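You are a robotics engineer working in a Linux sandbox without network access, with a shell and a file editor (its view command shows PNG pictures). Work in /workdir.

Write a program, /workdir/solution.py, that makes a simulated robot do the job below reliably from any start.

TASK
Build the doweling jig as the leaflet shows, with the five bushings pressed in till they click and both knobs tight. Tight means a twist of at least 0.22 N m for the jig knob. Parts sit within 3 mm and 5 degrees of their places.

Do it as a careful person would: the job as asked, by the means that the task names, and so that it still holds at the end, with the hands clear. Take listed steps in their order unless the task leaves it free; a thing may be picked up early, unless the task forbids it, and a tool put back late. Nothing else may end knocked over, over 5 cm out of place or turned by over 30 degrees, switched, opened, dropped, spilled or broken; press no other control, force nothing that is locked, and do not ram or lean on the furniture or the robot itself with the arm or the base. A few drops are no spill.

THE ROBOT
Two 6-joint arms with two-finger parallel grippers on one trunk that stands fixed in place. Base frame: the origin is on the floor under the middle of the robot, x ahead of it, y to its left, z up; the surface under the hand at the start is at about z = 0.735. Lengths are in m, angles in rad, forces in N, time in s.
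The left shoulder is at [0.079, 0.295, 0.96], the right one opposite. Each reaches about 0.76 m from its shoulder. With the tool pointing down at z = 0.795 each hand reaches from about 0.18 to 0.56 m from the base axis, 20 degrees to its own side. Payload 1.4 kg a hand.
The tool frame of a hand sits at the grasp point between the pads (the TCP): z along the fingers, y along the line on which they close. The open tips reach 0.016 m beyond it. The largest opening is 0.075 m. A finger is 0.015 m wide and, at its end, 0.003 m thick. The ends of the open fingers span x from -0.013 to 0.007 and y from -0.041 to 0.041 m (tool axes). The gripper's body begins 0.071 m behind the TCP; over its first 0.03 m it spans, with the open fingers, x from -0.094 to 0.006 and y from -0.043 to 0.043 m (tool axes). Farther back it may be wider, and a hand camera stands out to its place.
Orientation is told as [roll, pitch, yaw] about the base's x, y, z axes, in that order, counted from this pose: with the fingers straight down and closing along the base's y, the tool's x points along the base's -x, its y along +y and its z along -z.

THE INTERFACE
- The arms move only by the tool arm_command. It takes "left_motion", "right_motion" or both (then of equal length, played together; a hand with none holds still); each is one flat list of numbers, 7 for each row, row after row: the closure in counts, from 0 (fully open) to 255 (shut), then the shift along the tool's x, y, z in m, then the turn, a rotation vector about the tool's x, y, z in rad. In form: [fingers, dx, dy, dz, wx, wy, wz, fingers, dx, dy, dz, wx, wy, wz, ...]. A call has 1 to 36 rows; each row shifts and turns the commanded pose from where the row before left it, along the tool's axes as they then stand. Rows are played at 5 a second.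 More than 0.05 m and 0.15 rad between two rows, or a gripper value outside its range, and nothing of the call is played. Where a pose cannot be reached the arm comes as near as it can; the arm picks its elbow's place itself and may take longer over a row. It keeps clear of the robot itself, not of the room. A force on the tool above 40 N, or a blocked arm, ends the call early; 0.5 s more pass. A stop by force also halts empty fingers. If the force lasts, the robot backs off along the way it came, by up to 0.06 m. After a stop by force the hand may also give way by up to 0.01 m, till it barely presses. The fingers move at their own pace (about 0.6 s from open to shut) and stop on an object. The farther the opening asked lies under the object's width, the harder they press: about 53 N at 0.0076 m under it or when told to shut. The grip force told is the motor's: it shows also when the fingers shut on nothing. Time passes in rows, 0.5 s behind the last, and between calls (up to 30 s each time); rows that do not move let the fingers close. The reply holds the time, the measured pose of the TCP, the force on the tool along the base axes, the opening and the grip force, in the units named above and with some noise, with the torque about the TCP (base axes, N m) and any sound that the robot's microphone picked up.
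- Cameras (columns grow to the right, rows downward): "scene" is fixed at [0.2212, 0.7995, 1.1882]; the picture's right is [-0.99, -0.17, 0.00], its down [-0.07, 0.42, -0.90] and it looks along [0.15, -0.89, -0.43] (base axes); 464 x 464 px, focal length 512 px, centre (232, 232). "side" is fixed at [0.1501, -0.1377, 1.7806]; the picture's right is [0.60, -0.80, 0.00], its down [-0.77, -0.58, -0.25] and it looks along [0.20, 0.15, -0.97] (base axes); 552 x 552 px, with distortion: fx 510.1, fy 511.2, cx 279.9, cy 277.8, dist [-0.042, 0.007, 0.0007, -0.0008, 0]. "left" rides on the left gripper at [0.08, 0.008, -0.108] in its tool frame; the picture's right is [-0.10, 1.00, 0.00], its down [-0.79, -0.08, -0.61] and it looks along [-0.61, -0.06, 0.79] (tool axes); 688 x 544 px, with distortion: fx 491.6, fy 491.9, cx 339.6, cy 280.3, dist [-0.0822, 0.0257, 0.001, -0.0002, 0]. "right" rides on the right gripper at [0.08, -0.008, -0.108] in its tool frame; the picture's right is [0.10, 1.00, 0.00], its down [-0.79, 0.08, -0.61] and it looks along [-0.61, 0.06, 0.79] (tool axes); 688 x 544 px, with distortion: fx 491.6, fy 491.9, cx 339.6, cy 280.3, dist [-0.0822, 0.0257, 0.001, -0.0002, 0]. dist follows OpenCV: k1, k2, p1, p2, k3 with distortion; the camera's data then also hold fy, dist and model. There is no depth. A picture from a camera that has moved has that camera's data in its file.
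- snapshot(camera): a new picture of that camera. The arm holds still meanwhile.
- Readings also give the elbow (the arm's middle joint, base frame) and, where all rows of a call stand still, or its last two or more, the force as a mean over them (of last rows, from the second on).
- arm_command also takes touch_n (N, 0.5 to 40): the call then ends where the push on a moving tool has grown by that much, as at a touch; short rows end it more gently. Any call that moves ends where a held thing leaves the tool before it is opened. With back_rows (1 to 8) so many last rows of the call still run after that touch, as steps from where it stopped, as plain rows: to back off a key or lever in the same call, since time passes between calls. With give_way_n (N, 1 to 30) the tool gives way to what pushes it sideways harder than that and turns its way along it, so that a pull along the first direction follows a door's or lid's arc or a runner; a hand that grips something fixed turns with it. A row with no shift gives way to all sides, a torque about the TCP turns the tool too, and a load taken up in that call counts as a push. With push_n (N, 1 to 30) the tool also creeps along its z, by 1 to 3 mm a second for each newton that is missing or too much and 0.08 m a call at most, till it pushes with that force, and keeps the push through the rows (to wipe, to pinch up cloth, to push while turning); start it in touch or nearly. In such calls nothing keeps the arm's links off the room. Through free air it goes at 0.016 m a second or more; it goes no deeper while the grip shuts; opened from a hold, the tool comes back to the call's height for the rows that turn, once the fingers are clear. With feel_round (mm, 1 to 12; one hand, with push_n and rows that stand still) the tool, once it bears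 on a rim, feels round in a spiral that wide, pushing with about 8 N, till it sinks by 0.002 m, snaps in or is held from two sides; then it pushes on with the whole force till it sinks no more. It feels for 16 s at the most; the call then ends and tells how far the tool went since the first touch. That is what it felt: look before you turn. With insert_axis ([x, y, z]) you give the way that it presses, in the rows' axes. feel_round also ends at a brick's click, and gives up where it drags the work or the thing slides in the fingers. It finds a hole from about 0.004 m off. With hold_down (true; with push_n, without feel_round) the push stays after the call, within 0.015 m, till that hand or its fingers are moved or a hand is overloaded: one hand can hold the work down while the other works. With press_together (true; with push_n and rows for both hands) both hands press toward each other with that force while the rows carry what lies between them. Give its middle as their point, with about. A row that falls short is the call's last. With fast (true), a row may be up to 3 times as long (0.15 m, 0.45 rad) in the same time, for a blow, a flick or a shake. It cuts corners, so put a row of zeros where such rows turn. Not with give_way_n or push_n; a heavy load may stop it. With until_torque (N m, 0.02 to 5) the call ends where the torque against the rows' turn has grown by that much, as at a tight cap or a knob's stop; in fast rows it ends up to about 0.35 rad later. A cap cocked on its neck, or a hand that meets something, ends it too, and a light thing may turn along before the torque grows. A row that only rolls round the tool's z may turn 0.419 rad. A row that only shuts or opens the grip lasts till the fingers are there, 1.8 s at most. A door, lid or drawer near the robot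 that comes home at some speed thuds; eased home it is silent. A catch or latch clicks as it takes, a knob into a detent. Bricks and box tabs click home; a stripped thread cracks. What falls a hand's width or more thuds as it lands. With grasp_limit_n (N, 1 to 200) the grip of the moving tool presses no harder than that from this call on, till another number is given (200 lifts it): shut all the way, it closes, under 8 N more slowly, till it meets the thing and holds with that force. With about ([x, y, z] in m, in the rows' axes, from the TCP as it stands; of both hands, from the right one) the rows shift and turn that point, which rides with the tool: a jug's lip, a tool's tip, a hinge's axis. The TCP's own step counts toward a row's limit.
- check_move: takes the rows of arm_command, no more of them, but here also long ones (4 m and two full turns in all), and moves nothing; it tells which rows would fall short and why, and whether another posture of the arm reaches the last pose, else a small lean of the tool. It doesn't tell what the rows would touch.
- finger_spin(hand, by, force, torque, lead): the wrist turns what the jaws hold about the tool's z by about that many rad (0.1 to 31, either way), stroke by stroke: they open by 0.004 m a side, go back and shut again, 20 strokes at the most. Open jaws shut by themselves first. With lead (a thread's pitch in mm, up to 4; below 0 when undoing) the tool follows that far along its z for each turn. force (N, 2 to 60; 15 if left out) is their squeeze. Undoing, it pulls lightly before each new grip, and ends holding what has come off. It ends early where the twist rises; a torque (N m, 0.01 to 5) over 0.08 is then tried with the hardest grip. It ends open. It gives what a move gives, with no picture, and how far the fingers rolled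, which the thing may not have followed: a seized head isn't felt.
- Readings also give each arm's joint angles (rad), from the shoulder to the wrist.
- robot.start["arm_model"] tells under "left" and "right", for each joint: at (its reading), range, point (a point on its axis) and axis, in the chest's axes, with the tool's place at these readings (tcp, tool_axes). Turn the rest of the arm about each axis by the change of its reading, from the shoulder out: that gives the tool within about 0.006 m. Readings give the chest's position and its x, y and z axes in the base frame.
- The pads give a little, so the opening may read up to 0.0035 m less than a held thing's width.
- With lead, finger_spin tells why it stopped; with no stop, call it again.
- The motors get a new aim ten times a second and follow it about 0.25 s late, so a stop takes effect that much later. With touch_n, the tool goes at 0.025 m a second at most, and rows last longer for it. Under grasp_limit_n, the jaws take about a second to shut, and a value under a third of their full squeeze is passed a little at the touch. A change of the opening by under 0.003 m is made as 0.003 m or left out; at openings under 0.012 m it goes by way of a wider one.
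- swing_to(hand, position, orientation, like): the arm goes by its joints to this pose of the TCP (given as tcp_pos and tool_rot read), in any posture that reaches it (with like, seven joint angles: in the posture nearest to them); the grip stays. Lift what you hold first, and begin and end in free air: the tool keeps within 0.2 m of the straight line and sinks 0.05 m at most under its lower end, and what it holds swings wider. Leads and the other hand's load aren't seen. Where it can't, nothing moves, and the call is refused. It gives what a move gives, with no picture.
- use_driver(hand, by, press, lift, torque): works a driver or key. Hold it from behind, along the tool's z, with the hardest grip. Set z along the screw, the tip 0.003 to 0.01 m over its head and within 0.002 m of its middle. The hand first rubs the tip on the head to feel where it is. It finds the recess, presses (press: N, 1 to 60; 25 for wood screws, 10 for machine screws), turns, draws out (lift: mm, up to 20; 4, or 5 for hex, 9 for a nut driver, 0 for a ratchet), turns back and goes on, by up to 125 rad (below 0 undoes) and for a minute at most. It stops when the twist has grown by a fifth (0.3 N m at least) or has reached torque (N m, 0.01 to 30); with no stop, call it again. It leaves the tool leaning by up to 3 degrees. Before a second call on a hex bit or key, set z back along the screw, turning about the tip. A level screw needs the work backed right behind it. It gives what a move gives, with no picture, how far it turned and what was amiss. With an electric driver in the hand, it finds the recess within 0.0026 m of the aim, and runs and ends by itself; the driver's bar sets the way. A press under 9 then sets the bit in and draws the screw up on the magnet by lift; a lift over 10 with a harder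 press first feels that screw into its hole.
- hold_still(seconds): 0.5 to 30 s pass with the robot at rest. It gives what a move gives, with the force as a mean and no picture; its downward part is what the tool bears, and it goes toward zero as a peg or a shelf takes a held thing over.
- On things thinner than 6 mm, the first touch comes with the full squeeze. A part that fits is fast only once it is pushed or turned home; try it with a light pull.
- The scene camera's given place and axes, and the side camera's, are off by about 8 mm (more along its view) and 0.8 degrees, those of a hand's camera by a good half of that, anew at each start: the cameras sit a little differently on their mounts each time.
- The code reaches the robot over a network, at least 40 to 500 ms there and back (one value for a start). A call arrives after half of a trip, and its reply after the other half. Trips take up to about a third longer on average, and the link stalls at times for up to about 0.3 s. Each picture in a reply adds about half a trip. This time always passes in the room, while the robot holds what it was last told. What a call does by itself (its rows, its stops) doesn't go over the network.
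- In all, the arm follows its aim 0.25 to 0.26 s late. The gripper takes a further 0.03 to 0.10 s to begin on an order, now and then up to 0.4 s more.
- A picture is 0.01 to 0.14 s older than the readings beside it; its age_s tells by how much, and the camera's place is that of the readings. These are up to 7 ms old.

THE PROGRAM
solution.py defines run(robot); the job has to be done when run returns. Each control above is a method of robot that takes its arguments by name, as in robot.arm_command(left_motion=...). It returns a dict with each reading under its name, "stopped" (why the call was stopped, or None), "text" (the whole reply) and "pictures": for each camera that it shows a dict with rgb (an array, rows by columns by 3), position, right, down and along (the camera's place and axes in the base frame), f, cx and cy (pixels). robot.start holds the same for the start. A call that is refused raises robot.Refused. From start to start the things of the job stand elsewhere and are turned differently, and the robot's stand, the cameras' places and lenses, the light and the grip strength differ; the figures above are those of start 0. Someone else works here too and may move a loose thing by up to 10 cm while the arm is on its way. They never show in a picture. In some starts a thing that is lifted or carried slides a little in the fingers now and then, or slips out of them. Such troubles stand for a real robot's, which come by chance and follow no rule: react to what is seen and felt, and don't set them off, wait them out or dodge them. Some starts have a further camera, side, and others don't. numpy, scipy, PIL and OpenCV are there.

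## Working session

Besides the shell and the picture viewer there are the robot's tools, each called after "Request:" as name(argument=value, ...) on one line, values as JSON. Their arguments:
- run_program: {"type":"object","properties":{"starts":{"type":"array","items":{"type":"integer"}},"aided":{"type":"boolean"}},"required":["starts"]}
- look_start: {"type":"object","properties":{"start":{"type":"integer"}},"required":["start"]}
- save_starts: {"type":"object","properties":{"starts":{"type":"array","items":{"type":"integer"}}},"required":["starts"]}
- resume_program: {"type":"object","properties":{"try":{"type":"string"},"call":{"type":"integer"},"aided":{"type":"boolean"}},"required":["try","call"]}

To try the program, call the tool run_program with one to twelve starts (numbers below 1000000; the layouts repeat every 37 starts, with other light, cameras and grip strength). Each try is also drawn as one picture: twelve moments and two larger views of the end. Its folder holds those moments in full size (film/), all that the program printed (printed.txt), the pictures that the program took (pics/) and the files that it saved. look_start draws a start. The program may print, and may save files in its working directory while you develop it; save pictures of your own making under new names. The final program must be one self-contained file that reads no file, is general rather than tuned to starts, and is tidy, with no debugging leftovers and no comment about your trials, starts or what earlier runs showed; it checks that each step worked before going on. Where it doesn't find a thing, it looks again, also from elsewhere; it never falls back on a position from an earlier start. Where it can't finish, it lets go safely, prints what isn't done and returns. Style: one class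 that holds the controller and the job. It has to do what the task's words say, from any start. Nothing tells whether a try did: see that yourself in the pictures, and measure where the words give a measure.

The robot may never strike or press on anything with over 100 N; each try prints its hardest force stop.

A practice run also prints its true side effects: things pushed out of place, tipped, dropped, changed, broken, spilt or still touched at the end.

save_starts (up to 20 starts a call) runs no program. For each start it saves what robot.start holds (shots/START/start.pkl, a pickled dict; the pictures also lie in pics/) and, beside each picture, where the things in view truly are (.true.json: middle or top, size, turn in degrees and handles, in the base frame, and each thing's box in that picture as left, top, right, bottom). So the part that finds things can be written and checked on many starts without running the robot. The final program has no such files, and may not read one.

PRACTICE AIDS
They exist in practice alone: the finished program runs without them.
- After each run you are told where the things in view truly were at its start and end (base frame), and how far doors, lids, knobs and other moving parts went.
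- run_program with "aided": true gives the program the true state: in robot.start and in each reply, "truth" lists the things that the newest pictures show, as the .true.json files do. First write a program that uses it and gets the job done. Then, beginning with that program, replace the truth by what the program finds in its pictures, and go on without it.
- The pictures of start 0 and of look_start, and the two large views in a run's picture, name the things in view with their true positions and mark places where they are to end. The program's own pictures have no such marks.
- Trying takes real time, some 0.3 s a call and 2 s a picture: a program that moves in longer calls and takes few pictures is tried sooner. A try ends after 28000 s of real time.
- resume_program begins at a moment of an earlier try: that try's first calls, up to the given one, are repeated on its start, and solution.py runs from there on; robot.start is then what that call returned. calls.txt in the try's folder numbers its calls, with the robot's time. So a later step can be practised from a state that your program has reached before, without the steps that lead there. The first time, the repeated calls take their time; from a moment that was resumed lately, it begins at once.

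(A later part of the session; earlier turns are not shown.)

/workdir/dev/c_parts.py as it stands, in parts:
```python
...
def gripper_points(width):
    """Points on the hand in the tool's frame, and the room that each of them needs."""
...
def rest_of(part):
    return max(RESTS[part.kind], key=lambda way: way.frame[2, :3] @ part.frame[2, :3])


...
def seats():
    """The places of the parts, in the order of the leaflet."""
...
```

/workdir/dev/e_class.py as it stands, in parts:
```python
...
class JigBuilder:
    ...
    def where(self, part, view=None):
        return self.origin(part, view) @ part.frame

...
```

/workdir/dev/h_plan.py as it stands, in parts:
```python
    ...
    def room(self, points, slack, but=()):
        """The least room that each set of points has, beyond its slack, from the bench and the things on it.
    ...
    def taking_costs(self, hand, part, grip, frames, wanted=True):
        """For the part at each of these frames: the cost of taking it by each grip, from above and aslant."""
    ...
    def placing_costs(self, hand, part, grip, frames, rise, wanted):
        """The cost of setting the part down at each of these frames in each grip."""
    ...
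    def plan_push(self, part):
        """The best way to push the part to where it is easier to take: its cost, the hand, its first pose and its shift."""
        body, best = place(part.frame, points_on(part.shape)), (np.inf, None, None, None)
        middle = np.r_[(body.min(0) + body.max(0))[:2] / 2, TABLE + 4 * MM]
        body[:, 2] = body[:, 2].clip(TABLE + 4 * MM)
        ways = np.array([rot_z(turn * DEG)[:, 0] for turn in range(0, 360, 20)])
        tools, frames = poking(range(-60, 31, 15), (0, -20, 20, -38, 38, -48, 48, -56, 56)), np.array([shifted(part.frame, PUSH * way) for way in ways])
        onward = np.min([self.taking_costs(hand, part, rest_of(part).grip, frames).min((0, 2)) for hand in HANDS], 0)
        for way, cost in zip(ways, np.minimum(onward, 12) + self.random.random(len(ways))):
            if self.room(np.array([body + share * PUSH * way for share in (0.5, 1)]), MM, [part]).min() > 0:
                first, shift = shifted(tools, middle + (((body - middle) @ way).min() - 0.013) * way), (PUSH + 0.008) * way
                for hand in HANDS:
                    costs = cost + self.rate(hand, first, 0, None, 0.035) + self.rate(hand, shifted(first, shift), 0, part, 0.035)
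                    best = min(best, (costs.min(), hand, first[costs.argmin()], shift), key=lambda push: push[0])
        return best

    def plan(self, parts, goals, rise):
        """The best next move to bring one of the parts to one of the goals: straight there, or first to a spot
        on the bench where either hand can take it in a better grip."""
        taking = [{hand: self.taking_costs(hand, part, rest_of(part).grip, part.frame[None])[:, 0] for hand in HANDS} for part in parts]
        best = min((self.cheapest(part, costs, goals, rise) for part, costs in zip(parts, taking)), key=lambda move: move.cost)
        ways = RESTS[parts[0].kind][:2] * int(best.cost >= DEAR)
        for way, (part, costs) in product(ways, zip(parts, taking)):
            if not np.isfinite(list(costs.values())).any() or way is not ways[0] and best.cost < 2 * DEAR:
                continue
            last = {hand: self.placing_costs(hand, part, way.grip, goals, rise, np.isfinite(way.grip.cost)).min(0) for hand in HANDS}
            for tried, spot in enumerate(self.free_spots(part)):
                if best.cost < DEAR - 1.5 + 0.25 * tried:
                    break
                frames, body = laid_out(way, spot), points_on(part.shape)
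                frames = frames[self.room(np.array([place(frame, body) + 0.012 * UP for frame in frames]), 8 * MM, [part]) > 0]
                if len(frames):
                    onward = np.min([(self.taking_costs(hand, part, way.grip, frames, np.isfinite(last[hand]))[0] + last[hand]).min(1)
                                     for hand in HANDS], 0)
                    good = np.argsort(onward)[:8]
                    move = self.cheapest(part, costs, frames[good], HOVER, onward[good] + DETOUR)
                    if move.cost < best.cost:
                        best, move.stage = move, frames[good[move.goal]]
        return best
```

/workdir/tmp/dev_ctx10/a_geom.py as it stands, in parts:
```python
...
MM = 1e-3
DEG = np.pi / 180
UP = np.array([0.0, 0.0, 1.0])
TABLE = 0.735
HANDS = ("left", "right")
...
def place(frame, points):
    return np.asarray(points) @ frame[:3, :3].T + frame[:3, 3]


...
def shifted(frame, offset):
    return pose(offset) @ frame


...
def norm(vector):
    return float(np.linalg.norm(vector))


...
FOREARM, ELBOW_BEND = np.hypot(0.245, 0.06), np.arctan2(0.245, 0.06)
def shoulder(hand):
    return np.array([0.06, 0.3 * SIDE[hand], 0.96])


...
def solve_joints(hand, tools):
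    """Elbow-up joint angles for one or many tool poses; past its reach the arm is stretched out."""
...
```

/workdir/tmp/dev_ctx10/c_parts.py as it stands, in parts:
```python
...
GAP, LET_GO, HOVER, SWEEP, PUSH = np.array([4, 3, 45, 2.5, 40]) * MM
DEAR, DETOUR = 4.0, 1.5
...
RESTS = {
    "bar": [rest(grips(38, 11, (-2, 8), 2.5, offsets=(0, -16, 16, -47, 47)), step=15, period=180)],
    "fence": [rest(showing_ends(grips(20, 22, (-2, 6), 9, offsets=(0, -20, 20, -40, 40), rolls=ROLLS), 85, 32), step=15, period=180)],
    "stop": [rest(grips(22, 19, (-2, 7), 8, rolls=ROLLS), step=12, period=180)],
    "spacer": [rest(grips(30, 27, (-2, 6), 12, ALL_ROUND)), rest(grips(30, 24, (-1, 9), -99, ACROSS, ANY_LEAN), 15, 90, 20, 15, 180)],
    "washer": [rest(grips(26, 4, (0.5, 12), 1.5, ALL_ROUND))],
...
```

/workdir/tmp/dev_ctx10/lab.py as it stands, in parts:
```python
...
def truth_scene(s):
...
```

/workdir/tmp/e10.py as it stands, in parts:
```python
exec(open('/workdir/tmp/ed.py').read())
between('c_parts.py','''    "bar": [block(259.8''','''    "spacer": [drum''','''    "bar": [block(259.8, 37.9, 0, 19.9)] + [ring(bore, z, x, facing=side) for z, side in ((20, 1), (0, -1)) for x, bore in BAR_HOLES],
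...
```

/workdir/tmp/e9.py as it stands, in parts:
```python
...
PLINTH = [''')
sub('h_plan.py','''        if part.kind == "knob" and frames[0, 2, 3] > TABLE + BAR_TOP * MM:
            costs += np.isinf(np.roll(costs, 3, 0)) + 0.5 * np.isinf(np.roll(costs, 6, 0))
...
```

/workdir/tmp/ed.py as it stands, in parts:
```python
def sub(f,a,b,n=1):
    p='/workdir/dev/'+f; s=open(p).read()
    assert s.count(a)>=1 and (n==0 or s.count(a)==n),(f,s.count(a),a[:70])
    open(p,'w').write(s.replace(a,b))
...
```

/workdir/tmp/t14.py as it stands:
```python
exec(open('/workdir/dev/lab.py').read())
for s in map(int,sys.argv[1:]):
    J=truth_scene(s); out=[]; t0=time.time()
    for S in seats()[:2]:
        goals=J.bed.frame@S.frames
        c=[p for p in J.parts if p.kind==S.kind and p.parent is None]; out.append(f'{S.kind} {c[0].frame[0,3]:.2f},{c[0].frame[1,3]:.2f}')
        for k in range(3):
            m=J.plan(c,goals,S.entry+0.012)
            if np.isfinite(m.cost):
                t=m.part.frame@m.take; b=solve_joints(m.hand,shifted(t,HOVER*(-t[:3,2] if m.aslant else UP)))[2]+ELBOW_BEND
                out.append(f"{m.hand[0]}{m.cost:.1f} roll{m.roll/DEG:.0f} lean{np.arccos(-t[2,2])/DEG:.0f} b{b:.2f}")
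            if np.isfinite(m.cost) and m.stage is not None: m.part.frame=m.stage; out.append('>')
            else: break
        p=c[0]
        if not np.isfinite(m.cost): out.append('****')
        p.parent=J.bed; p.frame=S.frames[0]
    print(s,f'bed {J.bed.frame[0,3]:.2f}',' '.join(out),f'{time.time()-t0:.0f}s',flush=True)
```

```bash
cd /workdir && export OMP_NUM_THREADS=1; cat > tmp/e11.py <<'EOF'
exec(open('/workdir/tmp/ed.py').read())
sub('h_plan.py','''        for way, cost in zip(ways, np.minimum(onward, 12) + self.random.random(len(ways))):''','''        far = np.min([np.linalg.norm(frames[:, :2, 3] - shoulder(hand)[:2], axis=1) for hand in HANDS], 0).clip(0.55)
        for way, cost in zip(ways, np.minimum(onward, 12) + 80 * far + self.random.random(len(ways))):''')
EOF
python3 tmp/e11.py; cat > tmp/t15.py <<'EOF'
# toppled blocks: can they be brought to the seat?
exec(open('/workdir/dev/lab.py').read())
for s in map(int,sys.argv[1:]):
  for si,w in (0,2),(0,4),(1,2),(1,3),(1,4),(4,2),(4,3),(4,4):
    J=truth_scene(s); out=[]; t0=time.time(); SS=seats()
    for S in SS[:si]:
        p=[p for p in J.parts if p.kind==S.kind and p.parent is None][0]; p.parent=J.bed; p.frame=S.frames[0]
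    S=SS[si]; goals=J.bed.frame@S.frames; c=[p for p in J.parts if p.kind==S.kind]; p=c[0]
    p.frame=shifted(p.frame,-TABLE*UP)@RESTS[S.kind][w].frame
    for k in range(4):
        m=J.plan(c,goals,S.entry+0.012)
        if not np.isfinite(m.cost): out.append('****'); break
        out.append(f"{m.hand[0]}{m.cost:.1f} x{m.hold[0,3]/MM:.0f}")
        if m.stage is None: break
        p.frame=m.stage; out.append(f'>{[id(r) for r in RESTS[S.kind]].index(id(rest_of(p)))}')
    print(s,S.kind,w,' '.join(out),f'{time.time()-t0:.0f}s',flush=True)
EOF
python3 tmp/t14.py 3 34 18 27 8 26 5 > tmp/o1.txt & timeout 500 python3 tmp/t15.py 32 25 1 > tmp/o2.txt; wait; cat tmp/o1.txt tmp/o2.txt
```

```text
3 bed 0.58 stop 0.69,-0.32 r6.9 roll25 lean42 b0.72 fence 0.68,-0.10 r13.0 roll25 lean54 b0.65 12s
34 bed 0.53 stop 0.46,-0.35 r0.3 roll0 lean20 b1.47 fence 0.66,-0.12 r5.4 roll25 lean35 b0.68 14s
18 bed 0.53 stop 0.45,-0.46 r0.3 roll0 lean20 b1.41 fence 0.64,-0.15 r4.2 roll18 lean30 b0.64 20s
27 bed 0.53 stop 0.67,-0.35 r3.3 roll0 lean35 b0.85 fence 0.65,-0.22 r3.6 roll18 lean30 b0.77 2s
8 bed 0.48 stop 0.66,-0.38 r3.8 roll25 lean32 b0.77 fence 0.60,-0.08 r2.5 roll12 lean28 b0.78 1s
26 bed 0.48 stop 0.52,-0.32 r0.5 roll0 lean25 b1.23 fence 0.61,-0.04 r3.7 roll18 lean30 b0.70 2s
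5 bed 0.48 stop 0.28,-0.22 r0.3 roll0 lean20 b2.24 fence 0.61,-0.07 r3.5 roll18 lean30 b0.72 2s
32 stop 2 **** 42s
32 stop 4 **** 39s
32 fence 2 **** 70s
32 fence 3 **** 48s
32 fence 4 **** 65s
32 bar 2 l14.2 x125 >1 l4.6 x125 >0 r0.1 x-2 7s
32 bar 3 l14.2 x125 >1 l4.6 x125 >0 r0.1 x-2 7s
32 bar 4 r14.3 x125 >1 l6.0 x122 >0 r0.0 x-2 7s
25 stop 2 r9.7 x16 >1 r2.6 x20 28s
25 stop 4 r10.3 x16 >1 r3.5 x21 28s
25 fence 2 **** 29s
25 fence 3 **** 28s
25 fence 4 **** 27s
25 bar 2 l14.2 x125 >1 l5.7 x123 >0 r0.1 x-3 3s
25 bar 3 l14.2 x125 >1 l5.7 x123 >0 r0.1 x-3 4s
25 bar 4 l14.3 x125 >1 r6.3 x122 >0 r0.2 x-3 3s
1 stop 2 r9.0 x20 >1 l3.5 x21 25s
1 stop 4 r8.3 x20 >1 r3.5 x21 28s
```

```bash
cd /workdir && export OMP_NUM_THREADS=1; cat > tmp/e12.py <<'EOF'
exec(open('/workdir/tmp/ed.py').read())
sub('h_plan.py','''            if not np.isfinite(list(costs.values())).any() or way is not ways[0] and best.cost < 2 * DEAR:
                continue
            last = {hand: self.placing_costs(hand, part, way.grip, goals, rise, np.isfinite(way.grip.cost)).min(0) for hand in HANDS}
''','''            downward = rest_of(part).grip.hold[:, :3, 2] @ way.frame[2, :3] < -0.4
            if not (np.isfinite(list(costs.values())) & downward).any() or way is not ways[0] and best.cost < 2 * DEAR:
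                continue
            laying = np.where((part.kind in MARKS and way is not ways[0]) & (way.grip.hold[:, 2, 2] < -0.55), DEAR, np.inf)
            last = {hand: np.minimum(self.placing_costs(hand, part, way.grip, goals, rise, np.isfinite(way.grip.cost)).min(0), laying)
                    for hand in HANDS}
''')
EOF
python3 tmp/e12.py; cat > tmp/p5.py <<'EOF'
exec(open('/workdir/dev/lab.py').read())
s=int(sys.argv[1]); J=truth_scene(s); SS=seats()
p=[p for p in J.parts if p.kind=='stop'][0]; p.parent=J.bed; p.frame=SS[0].frames[0]
p=[p for p in J.parts if p.kind=='fence'][0]; g=rest_of(p).grip; S=SS[1]; goals=J.bed.frame@S.frames
for h in HANDS:
    T=J.taking_costs(h,p,g,p.frame[None])[:,0]; t=T.min(0); P=J.placing_costs(h,p,g,goals,S.entry+.012,np.isfinite(t)).min(0)
    for i in np.argsort(t)[:14]:
        if np.isfinite(t[i]):
            tool=p.frame@g.take[i]; pts,sl=gripper_points(g.opening[i]); q=place(tool,pts); r=J.room(q[:,None],sl[:,None],[p])
            print(h,f'take {T[0,i]:.1f}/{T[1,i]:.1f} grip {g.cost[i]:.1f} seat {P[i]:.1f} x{g.hold[i][0,3]/MM:.0f} z',tool[:3,2],'roll',round(np.arcsin(g.take[i][1,2]/np.hypot(*g.take[i][1:3,2]))/DEG),f'open {g.opening[i]/MM:.0f} bend {solve_joints(h,shifted(tool,HOVER*UP))[2]+ELBOW_BEND:.2f} room {r.min()/MM:.1f} at',pts[r.argmin()]/MM,q[r.argmin()])
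EOF
python3 tmp/p5.py 3 > tmp/o1.txt & timeout 500 python3 tmp/t15.py 32 25 1 > tmp/o2.txt; wait; cat tmp/o1.txt tmp/o2.txt
```

```text
right take 4.7/4.8 grip 3.6 seat inf x68 z [ 0.43  0.21 -0.88] roll 25 open 37 bend 0.62 room 6.5 at [ -5.35 -18.67  16.  ] [ 0.66 -0.17  0.74]
right take 4.8/4.9 grip 3.6 seat inf x68 z [ 0.43  0.3  -0.85] roll 25 open 37 bend 0.63 room 6.5 at [ -5.35 -18.67  16.  ] [ 0.66 -0.17  0.74]
right take 4.8/4.9 grip 3.6 seat inf x67 z [ 0.43  0.13 -0.89] roll 25 open 37 bend 0.60 room 6.5 at [ -5.35 -18.67  16.  ] [ 0.66 -0.17  0.74]
right take 4.8/inf grip 4.2 seat inf x44 z [ 0.52  0.37 -0.77] roll 32 open 39 bend 0.81 room 0.6 at [  7.    34.33 -33.  ] [ 0.63 -0.16  0.77]
right take 4.9/5.1 grip 3.6 seat inf x69 z [ 0.43  0.38 -0.82] roll 25 open 37 bend 0.62 room 5.5 at [-37.48 -30.4  -45.  ] [ 0.63 -0.22  0.78]
right take 4.9/inf grip 4.5 seat inf x67 z [ 0.53  0.03 -0.84] roll 32 open 39 bend 0.87 room 2.1 at [  7.   -29.77 -22.  ] [ 0.63 -0.16  0.77]
right take 4.9/inf grip 4.5 seat inf x67 z [ 0.54  0.12 -0.84] roll 32 open 39 bend 0.89 room 2.2 at [  7.   -29.77 -22.  ] [ 0.63 -0.16  0.77]
right take 4.9/5.0 grip 4.2 seat inf x44 z [ 0.53  0.29 -0.8 ] roll 32 open 39 bend 0.75 room 2.0 at [  7.    34.33 -33.  ] [ 0.63 -0.16  0.77]
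right take 4.9/inf grip 4.5 seat inf x68 z [ 0.54  0.2  -0.82] roll 32 open 39 bend 0.90 room 2.3 at [  7.   -29.77 -22.  ] [ 0.63 -0.16  0.77]
right take 4.9/inf grip 4.5 seat inf x66 z [ 0.53 -0.06 -0.85] roll 32 open 39 bend 0.83 room 2.1 at [  7.   -29.77 -22.  ] [ 0.63 -0.16  0.77]
right take 4.9/inf grip 4.5 seat inf x68 z [ 0.53  0.29 -0.8 ] roll 32 open 39 bend 0.89 room 2.0 at [-11.26 -31.39 -33.  ] [ 0.63 -0.19  0.77]
right take 5.0/5.0 grip 3.6 seat inf x72 z [ 0.43  0.38 -0.82] roll 25 open 37 bend 0.60 room 5.8 at [  7.    33.29 -33.  ] [ 0.63 -0.19  0.78]
right take 5.0/inf grip 4.5 seat inf x72 z [ 0.53  0.29 -0.8 ] roll 32 open 39 bend 0.84 room 2.0 at [  7.    34.33 -33.  ] [ 0.62 -0.19  0.77]
right take 5.0/5.0 grip 3.6 seat inf x67 z [ 0.43  0.04 -0.9 ] roll 25 open 37 bend 0.56 room 6.5 at [ -5.35 -18.67  16.  ] [ 0.66 -0.17  0.74]
32 stop 2 **** 0s
32 stop 4 **** 0s
32 fence 2 l8.2 x80 >1 l5.2 x81 >0 r0.8 x-24 45s
32 fence 3 l8.9 x81 >1 l4.7 x80 >0 r0.8 x-24 32s
32 fence 4 l9.3 x80 >1 r5.5 x78 >0 r0.8 x24 45s
32 bar 2 l9.0 x125 >1 l4.6 x125 >0 r0.1 x-2 3s
32 bar 3 r9.1 x125 >1 r4.6 x125 >0 r0.0 x2 4s
32 bar 4 r10.2 x125 >1 l6.0 x122 >0 r0.0 x-2 4s
25 stop 2 r9.7 x16 >1 r2.6 x20 3s
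25 stop 4 r10.3 x16 >1 r3.5 x21 3s
25 fence 2 r8.3 x80 >1 l3.9 x80 >0 r0.7 x-24 21s
25 fence 3 r9.4 x80 >1 r3.9 x80 >0 r0.7 x24 18s
25 fence 4 r9.3 x80 >1 r6.1 x81 >1 r5.1 x80 >0 r0.7 x24 58s
25 bar 2 l10.1 x125 >1 l5.7 x123 >0 r0.1 x-3 2s
25 bar 3 l9.1 x125 >1 r4.8 x125 >0 r0.2 x-3 2s
25 bar 4 l11.3 x125 >1 r6.3 x122 >0 r0.2 x-3 3s
1 stop 2 r9.0 x20 >1 l3.5 x21 3s
1 stop 4 r8.3 x20 >1 r3.5 x21 2s
1 fence 2 l12.3 x81 >1 l7.2 x77 >0 r0.7 x-24 25s
1 fence 3 l11.2 x81 >1 r5.4 x81 >0 r1.5 x24 18s
1 fence 4 l12.6 x81 >1 l5.6 x81 >0 r0.7 x-24 20s
1 bar 2 r9.1 x125 >1 l4.6 x125 >0 r0.0 x-2 3s
1 bar 3 r9.3 x125 >1 r4.6 x125 >0 r0.0 x2 3s
1 bar 4 r10.2 x125 >1 l5.8 x123 >0 r0.0 x-2 3s
```

```bash
cd /workdir; ls dev tmp | head -150; wc -l dev/*.py; cat mk.sh
```

```text
dev:
a_geom.py
b_shapes.py
base.py
c_parts.py
d_image.py
e1.py
e2.py
e3.py
e_class.py
f_find.py
g_move.py
h_plan.py
i_act.py
j_job.py
lab.py
shapefit.py
vis0.py
x_bias.py
x_full.py
x_hyst.py
x_probe.py
x_servo.py
x_survey.py
x_try.py
z_dev.py

tmp:
T.pkl
a.png
a.txt
b.txt
b1.py
bedmove.py
c1.py
c2.py
c3.py
c4.py
c5.py
cal1.py
cal_005_start6.pkl
crop.py
d1.pkl
d2.pkl
data
db.npy
db.py
db2.py
dev_ctx10
dev_ctx4
dev_ctx5
dev_ctx6
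dev_ctx7
dev_ctx8
dev_ctx9
dims.py
e1.py
e10.py
e11.py
e12.py
e2.py
e3.py
e4.py
e5.py
e6.py
e7.py
e70.py
e71.py
e72.py
e73.py
e74.py
e75.py
e76.py
e77.py
e78.py
e8.py
e9.py
ed.py
ev.py
ev_a_0.pkl
ev_a_1.pkl
ev_all_0.pkl
ev_all_1.pkl
ev_b_0.pkl
ev_b_1.pkl
ev_base_0.pkl
ev_base_1.pkl
ev_c_0.pkl
ev_c_1.pkl
ev_d_0.pkl
ev_d_1.pkl
ev_n7_0.pkl
ev_n7_1.pkl
evf.py
evr.sh
evs.py
evv.py
fe.py
fe2.py
fing.py
fing2.py
fit.py
fit2.py
fl.py
held.py
held2.py
hfit.py
hover.py
hy.py
jumps.py
kn.py
lay.py
lay2.py
lead.py
m.png
m27.png
m36.png
maps.pkl
mem.txt
mk1.py
mkdata.py
mont.py
o1
o1.txt
o2
o2.txt
ov.py
over1.py
p1.py
p2.py
p3.py
p4.py
p5.py
q1.py
q2.py
q3.py
r1.pkl
r2.pkl
raw.py
rel.py
seat.py
sfm.py
sfm_005_start43.pkl
sfm_005_start6.pkl
show.py
slips.py
surv.py
sy.py
t.py
t1.py
   169 dev/a_geom.py
   124 dev/b_shapes.py
    72 dev/base.py
   253 dev/c_parts.py
   168 dev/d_image.py
    15 dev/e1.py
    30 dev/e2.py
    31 dev/e3.py
   284 dev/e_class.py
   218 dev/f_find.py
   160 dev/g_move.py
   143 dev/h_plan.py
   410 dev/i_act.py
   108 dev/j_job.py
    73 dev/lab.py
    40 dev/shapefit.py
   102 dev/vis0.py
     5 dev/x_bias.py
     6 dev/x_full.py
    12 dev/x_hyst.py
    16 dev/x_probe.py
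    26 dev/x_servo.py
    14 dev/x_survey.py
    53 dev/x_try.py
   131 dev/z_dev.py
  2663 total
#!/bin/bash
# mk.sh [x_name]: core + dev helpers + experiment
cd /workdir; cat dev/[a-m]_*.py dev/z_dev.py dev/$1.py > solution.py; python3 -m py_compile solution.py
```

```bash
cd /workdir; cat dev/h_plan.py
```

```text
    # ------------------------------------------------------------ planning

    def room(self, points, slack, but=()):
        """The least room that each set of points has, beyond its slack, from the bench and the things on it.
        To the left and right of all that is known lie the low things of other benches."""
        flat = points.reshape(-1, 3)
        inside = np.minimum(flat[:, 1] - self.span[0], self.span[1] - flat[:, 1]) + 0.06
        room = np.minimum(flat[:, 2] - TABLE, 0.05).clip(None, np.maximum(flat[:, 2] - TABLE - 0.045, inside))
        near = flat[:, 0] < 0.23
        room[near] = np.minimum(room[near], distance_to(PLINTH, flat[near]) + 4 * MM)
        for part in self.parts:
            if part not in but:
                frame = self.where(part)
                near = ((flat - frame[:3, 3])**2).sum(1) < (RADIUS[part.kind] + 0.035)**2
                if near.any():
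                    room[near] = np.minimum(room[near], distance_to(part.shape, local(frame, flat[near])))
        return (room.reshape(points.shape[:-1]) - slack).min(-1)

    def postures(self, hand, tools):
        """Roughly the joint readings with the tool truly at these poses."""
        return solve_joints(hand, inverse(self.trunk(hand)) @ tools) - self.calibration[hand][:6]

    def margin(self, hand, tools):
        return joint_margin(self.postures(hand, tools))

    def rate(self, hand, tools, width, part, rise, aslant=False):
        """The cost of each pose for the hand, opened so wide: infinite where it is out of reach or something is in the
        way. The hand comes from rise above it or, if aslant, along its fingers."""
        width = np.broadcast_to(width, tools.shape[:-2]).ravel()
        _, first, back = np.unique(np.c_[tools.reshape(-1, 16), width].round(4) + 0.0, axis=0, return_index=True, return_inverse=True)
        way = np.repeat(tools.reshape(-1, 4, 4)[first, None], 3, 1)
        away = -way[:, :1, :3, 2] if aslant else UP
        way[..., :3, 3] += 4 * MM * UP + away * np.array([[0], [min(0.02, rise / 2)], [rise]])
        postures, lean = self.postures(hand, way), np.arccos(-way[:, 0, 2, 2].clip(-1, 1))
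        margin, bend = joint_margin(postures).min(1), postures[..., 2].min(1) + ELBOW_BEND
        cost, reached = np.full(len(way), np.inf), np.flatnonzero((margin > 0.035) & (lean < 66 * DEG))
        shut, slack = gripper_points(0)
        opening = gripper_points(1)[0] - shut
        for some in np.array_split(reached, len(reached) // 200 + 1):
            points = shut + opening * width[first[some], None, None, None]
            room = self.room(points @ way[some, :, :3, :3].swapaxes(-1, -2) + way[some, :, None, :3, 3], slack, [part]).min(1)
            cost[some] = np.where(room > 0, np.maximum(1.5 - room / (2.5 * MM), 0), np.inf)
        steep = way[:, 0, 2, :3] @ self.mount[hand][:3, 3] / norm(self.mount[hand][:3, 3])
        cost += np.maximum(1.5 - 6 * margin, 0) + 0.04 / bend.clip(0.1)**4 + lean**2 + 5 * np.maximum(0.45 - steep, 0)
        for tool in (tool for who, tool in self.shunned if who == hand):
            cost += 2 * np.exp(-(((way[:, 0] - tool) * (3, 3, 3, 25))**2).sum((1, 2)))
        return cost[back.ravel()].reshape(tools.shape[:-2])

    def allows(self, move, tools):
        """Whether the hand can bring the held part to these poses."""
        points, slack = gripper_points(move.width + 2 * LET_GO)
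        room = self.room(np.array([place(tool, points) for tool in tools]), slack, [move.part])
        return self.margin(move.hand, np.array(tools)).min() > 0.01 and room.min() > -7 * MM

    def taking_costs(self, hand, part, grip, frames, wanted=True):
        """For the part at each of these frames: the cost of taking it by each grip, from above and aslant."""
        usable = np.broadcast_to(wanted, grip.cost.shape)
        costs = np.full((2, len(frames), len(usable)), np.inf)
        for aslant in (0, 1)[:1 + (len(frames) == 1)]:
            tools = frames[:, None] @ grip.take[usable]
            eyes = (tools @ self.mount[hand])[..., :3, 3] + 0.03 * (-tools[..., :3, 2] if aslant else UP)
            blind = self.hidden(eyes.reshape(-1, 3), frames[0, :3, 3], None, part).reshape(eyes.shape[:2])
            cost = self.rate(hand, tools, grip.opening[usable], part, HOVER, aslant)
            costs[aslant][:, usable] = cost + 0.3 * aslant + 3 * blind
        return costs + grip.cost

    def placing_costs(self, hand, part, grip, frames, rise, wanted):
        """The cost of setting the part down at each of these frames in each grip."""
        costs, wanted = np.full((len(frames), len(wanted)), np.inf), wanted & (grip.firm | (frames[0, 2, 2] < 0.5))
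        costs[:, wanted] = self.rate(hand, frames[:, None] @ grip.hold[wanted], grip.width[wanted] + 2 * LET_GO, part, rise)
        if frames[0, 2, 2] > 0.9 and frames[0, 2, 3] > TABLE + 0.025:
            costs += (grip.hold[:, 0, 3] / 0.044)**2
            if part.kind == "knob":
                costs += np.isinf(np.roll(costs, 3, 0)) + 0.5 * np.isinf(np.roll(costs, 6, 0))
        return costs

    def cheapest(self, part, taking, frames, rise, onward=0.0):
        """The cheapest move of the part, in one grip, to one of the frames."""
        grip, best = rest_of(part).grip, Record(cost=np.inf)
        for hand in HANDS:
            first = taking[hand].min(0)
            total = self.placing_costs(hand, part, grip, frames, rise, np.isfinite(first)) + first + np.reshape(onward, (-1, 1))
            if total.min() < best.cost:
                goal, index = np.unravel_index(total.argmin(), total.shape)
                best = Record(**{name: values[index] for name, values in vars(grip).items()}, part=part, hand=hand, goal=goal, stage=None)
                best.cost, best.aslant, best.roll = total.min(), taking[hand][:, index].argmin(), norm((best.take - best.hold)[2, :3])
        return best

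    def free_spots(self, part):
        """Spots on the bench, well apart, that are handy and clear enough to set the part down."""
        spots = np.array([(x, y, TABLE + 0.008) for x in np.arange(0.26, 0.53, 0.015) for y in np.arange(-0.5, 0.33, 0.015)])
        spots = spots[[cv2.pointPolygonTest(self.bench_area, spot[:2], False) > 0 for spot in spots]]
        clear = np.min([distance_to(other.shape, local(self.where(other), spots)) for other in self.parts if other is not part], 0)
        rating, chosen = np.minimum(clear, 0.065) - 0.12 * np.hypot(spots[:, 0] - 0.36, 0.4 * (spots[:, 1] - part.frame[1, 3])), []
        for index in np.argsort(-rating):
            if clear[index] > 0.026 and all(norm(spots[index] - spot) > 0.05 for spot in chosen):
                chosen.append(spots[index])
        return [spot * (1, 1, 0) for spot in chosen]

    def plan_push(self, part):
        """The best way to push the part to where it is easier to take: its cost, the hand, its first pose and its shift."""
        body, best = place(part.frame, points_on(part.shape)), (np.inf, None, None, None)
        middle = np.r_[(body.min(0) + body.max(0))[:2] / 2, TABLE + 4 * MM]
        body[:, 2] = body[:, 2].clip(TABLE + 4 * MM)
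        ways = np.array([rot_z(turn * DEG)[:, 0] for turn in range(0, 360, 20)])
        tools, frames = poking(range(-60, 31, 15), (0, -20, 20, -38, 38, -48, 48, -56, 56)), np.array([shifted(part.frame, PUSH * way) for way in ways])
        onward = np.min([self.taking_costs(hand, part, rest_of(part).grip, frames).min((0, 2)) for hand in HANDS], 0)
        far = np.min([np.linalg.norm(frames[:, :2, 3] - shoulder(hand)[:2], axis=1) for hand in HANDS], 0).clip(0.55)
        for way, cost in zip(ways, np.minimum(onward, 12) + 80 * far + self.random.random(len(ways))):
            if self.room(np.array([body + share * PUSH * way for share in (0.5, 1)]), MM, [part]).min() > 0:
                first, shift = shifted(tools, middle + (((body - middle) @ way).min() - 0.013) * way), (PUSH + 0.008) * way
                for hand in HANDS:
                    costs = cost + self.rate(hand, first, 0, None, 0.035) + self.rate(hand, shifted(first, shift), 0, part, 0.035)
                    best = min(best, (costs.min(), hand, first[costs.argmin()], shift), key=lambda push: push[0])
        return best

    def plan(self, parts, goals, rise):
        """The best next move to bring one of the parts to one of the goals: straight there, or first to a spot
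        on the bench where either hand can take it in a better grip."""
        taking = [{hand: self.taking_costs(hand, part, rest_of(part).grip, part.frame[None])[:, 0] for hand in HANDS} for part in parts]
        best = min((self.cheapest(part, costs, goals, rise) for part, costs in zip(parts, taking)), key=lambda move: move.cost)
        ways = RESTS[parts[0].kind][:2] * int(best.cost >= DEAR)
        for way, (part, costs) in product(ways, zip(parts, taking)):
            downward = rest_of(part).grip.hold[:, :3, 2] @ way.frame[2, :3] < -0.4
            if not (np.isfinite(list(costs.values())) & downward).any() or way is not ways[0] and best.cost < 2 * DEAR:
                continue
            laying = np.where((part.kind in MARKS and way is not ways[0]) & (way.grip.hold[:, 2, 2] < -0.55), DEAR, np.inf)
            last = {hand: np.minimum(self.placing_costs(hand, part, way.grip, goals, rise, np.isfinite(way.grip.cost)).min(0), laying)
                    for hand in HANDS}
            for tried, spot in enumerate(self.free_spots(part)):
                if best.cost < DEAR - 1.5 + 0.25 * tried:
                    break
                frames, body = laid_out(way, spot), points_on(part.shape)
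                frames = frames[self.room(np.array([place(frame, body) + 0.012 * UP for frame in frames]), 8 * MM, [part]) > 0]
                if len(frames):
                    onward = np.min([(self.taking_costs(hand, part, way.grip, frames, np.isfinite(last[hand]))[0] + last[hand]).min(1)
                                     for hand in HANDS], 0)
                    good = np.argsort(onward)[:8]
                    move = self.cheapest(part, costs, frames[good], HOVER, onward[good] + DETOUR)
                    if move.cost < best.cost:
                        best, move.stage = move, frames[good[move.goal]]
        return best
```

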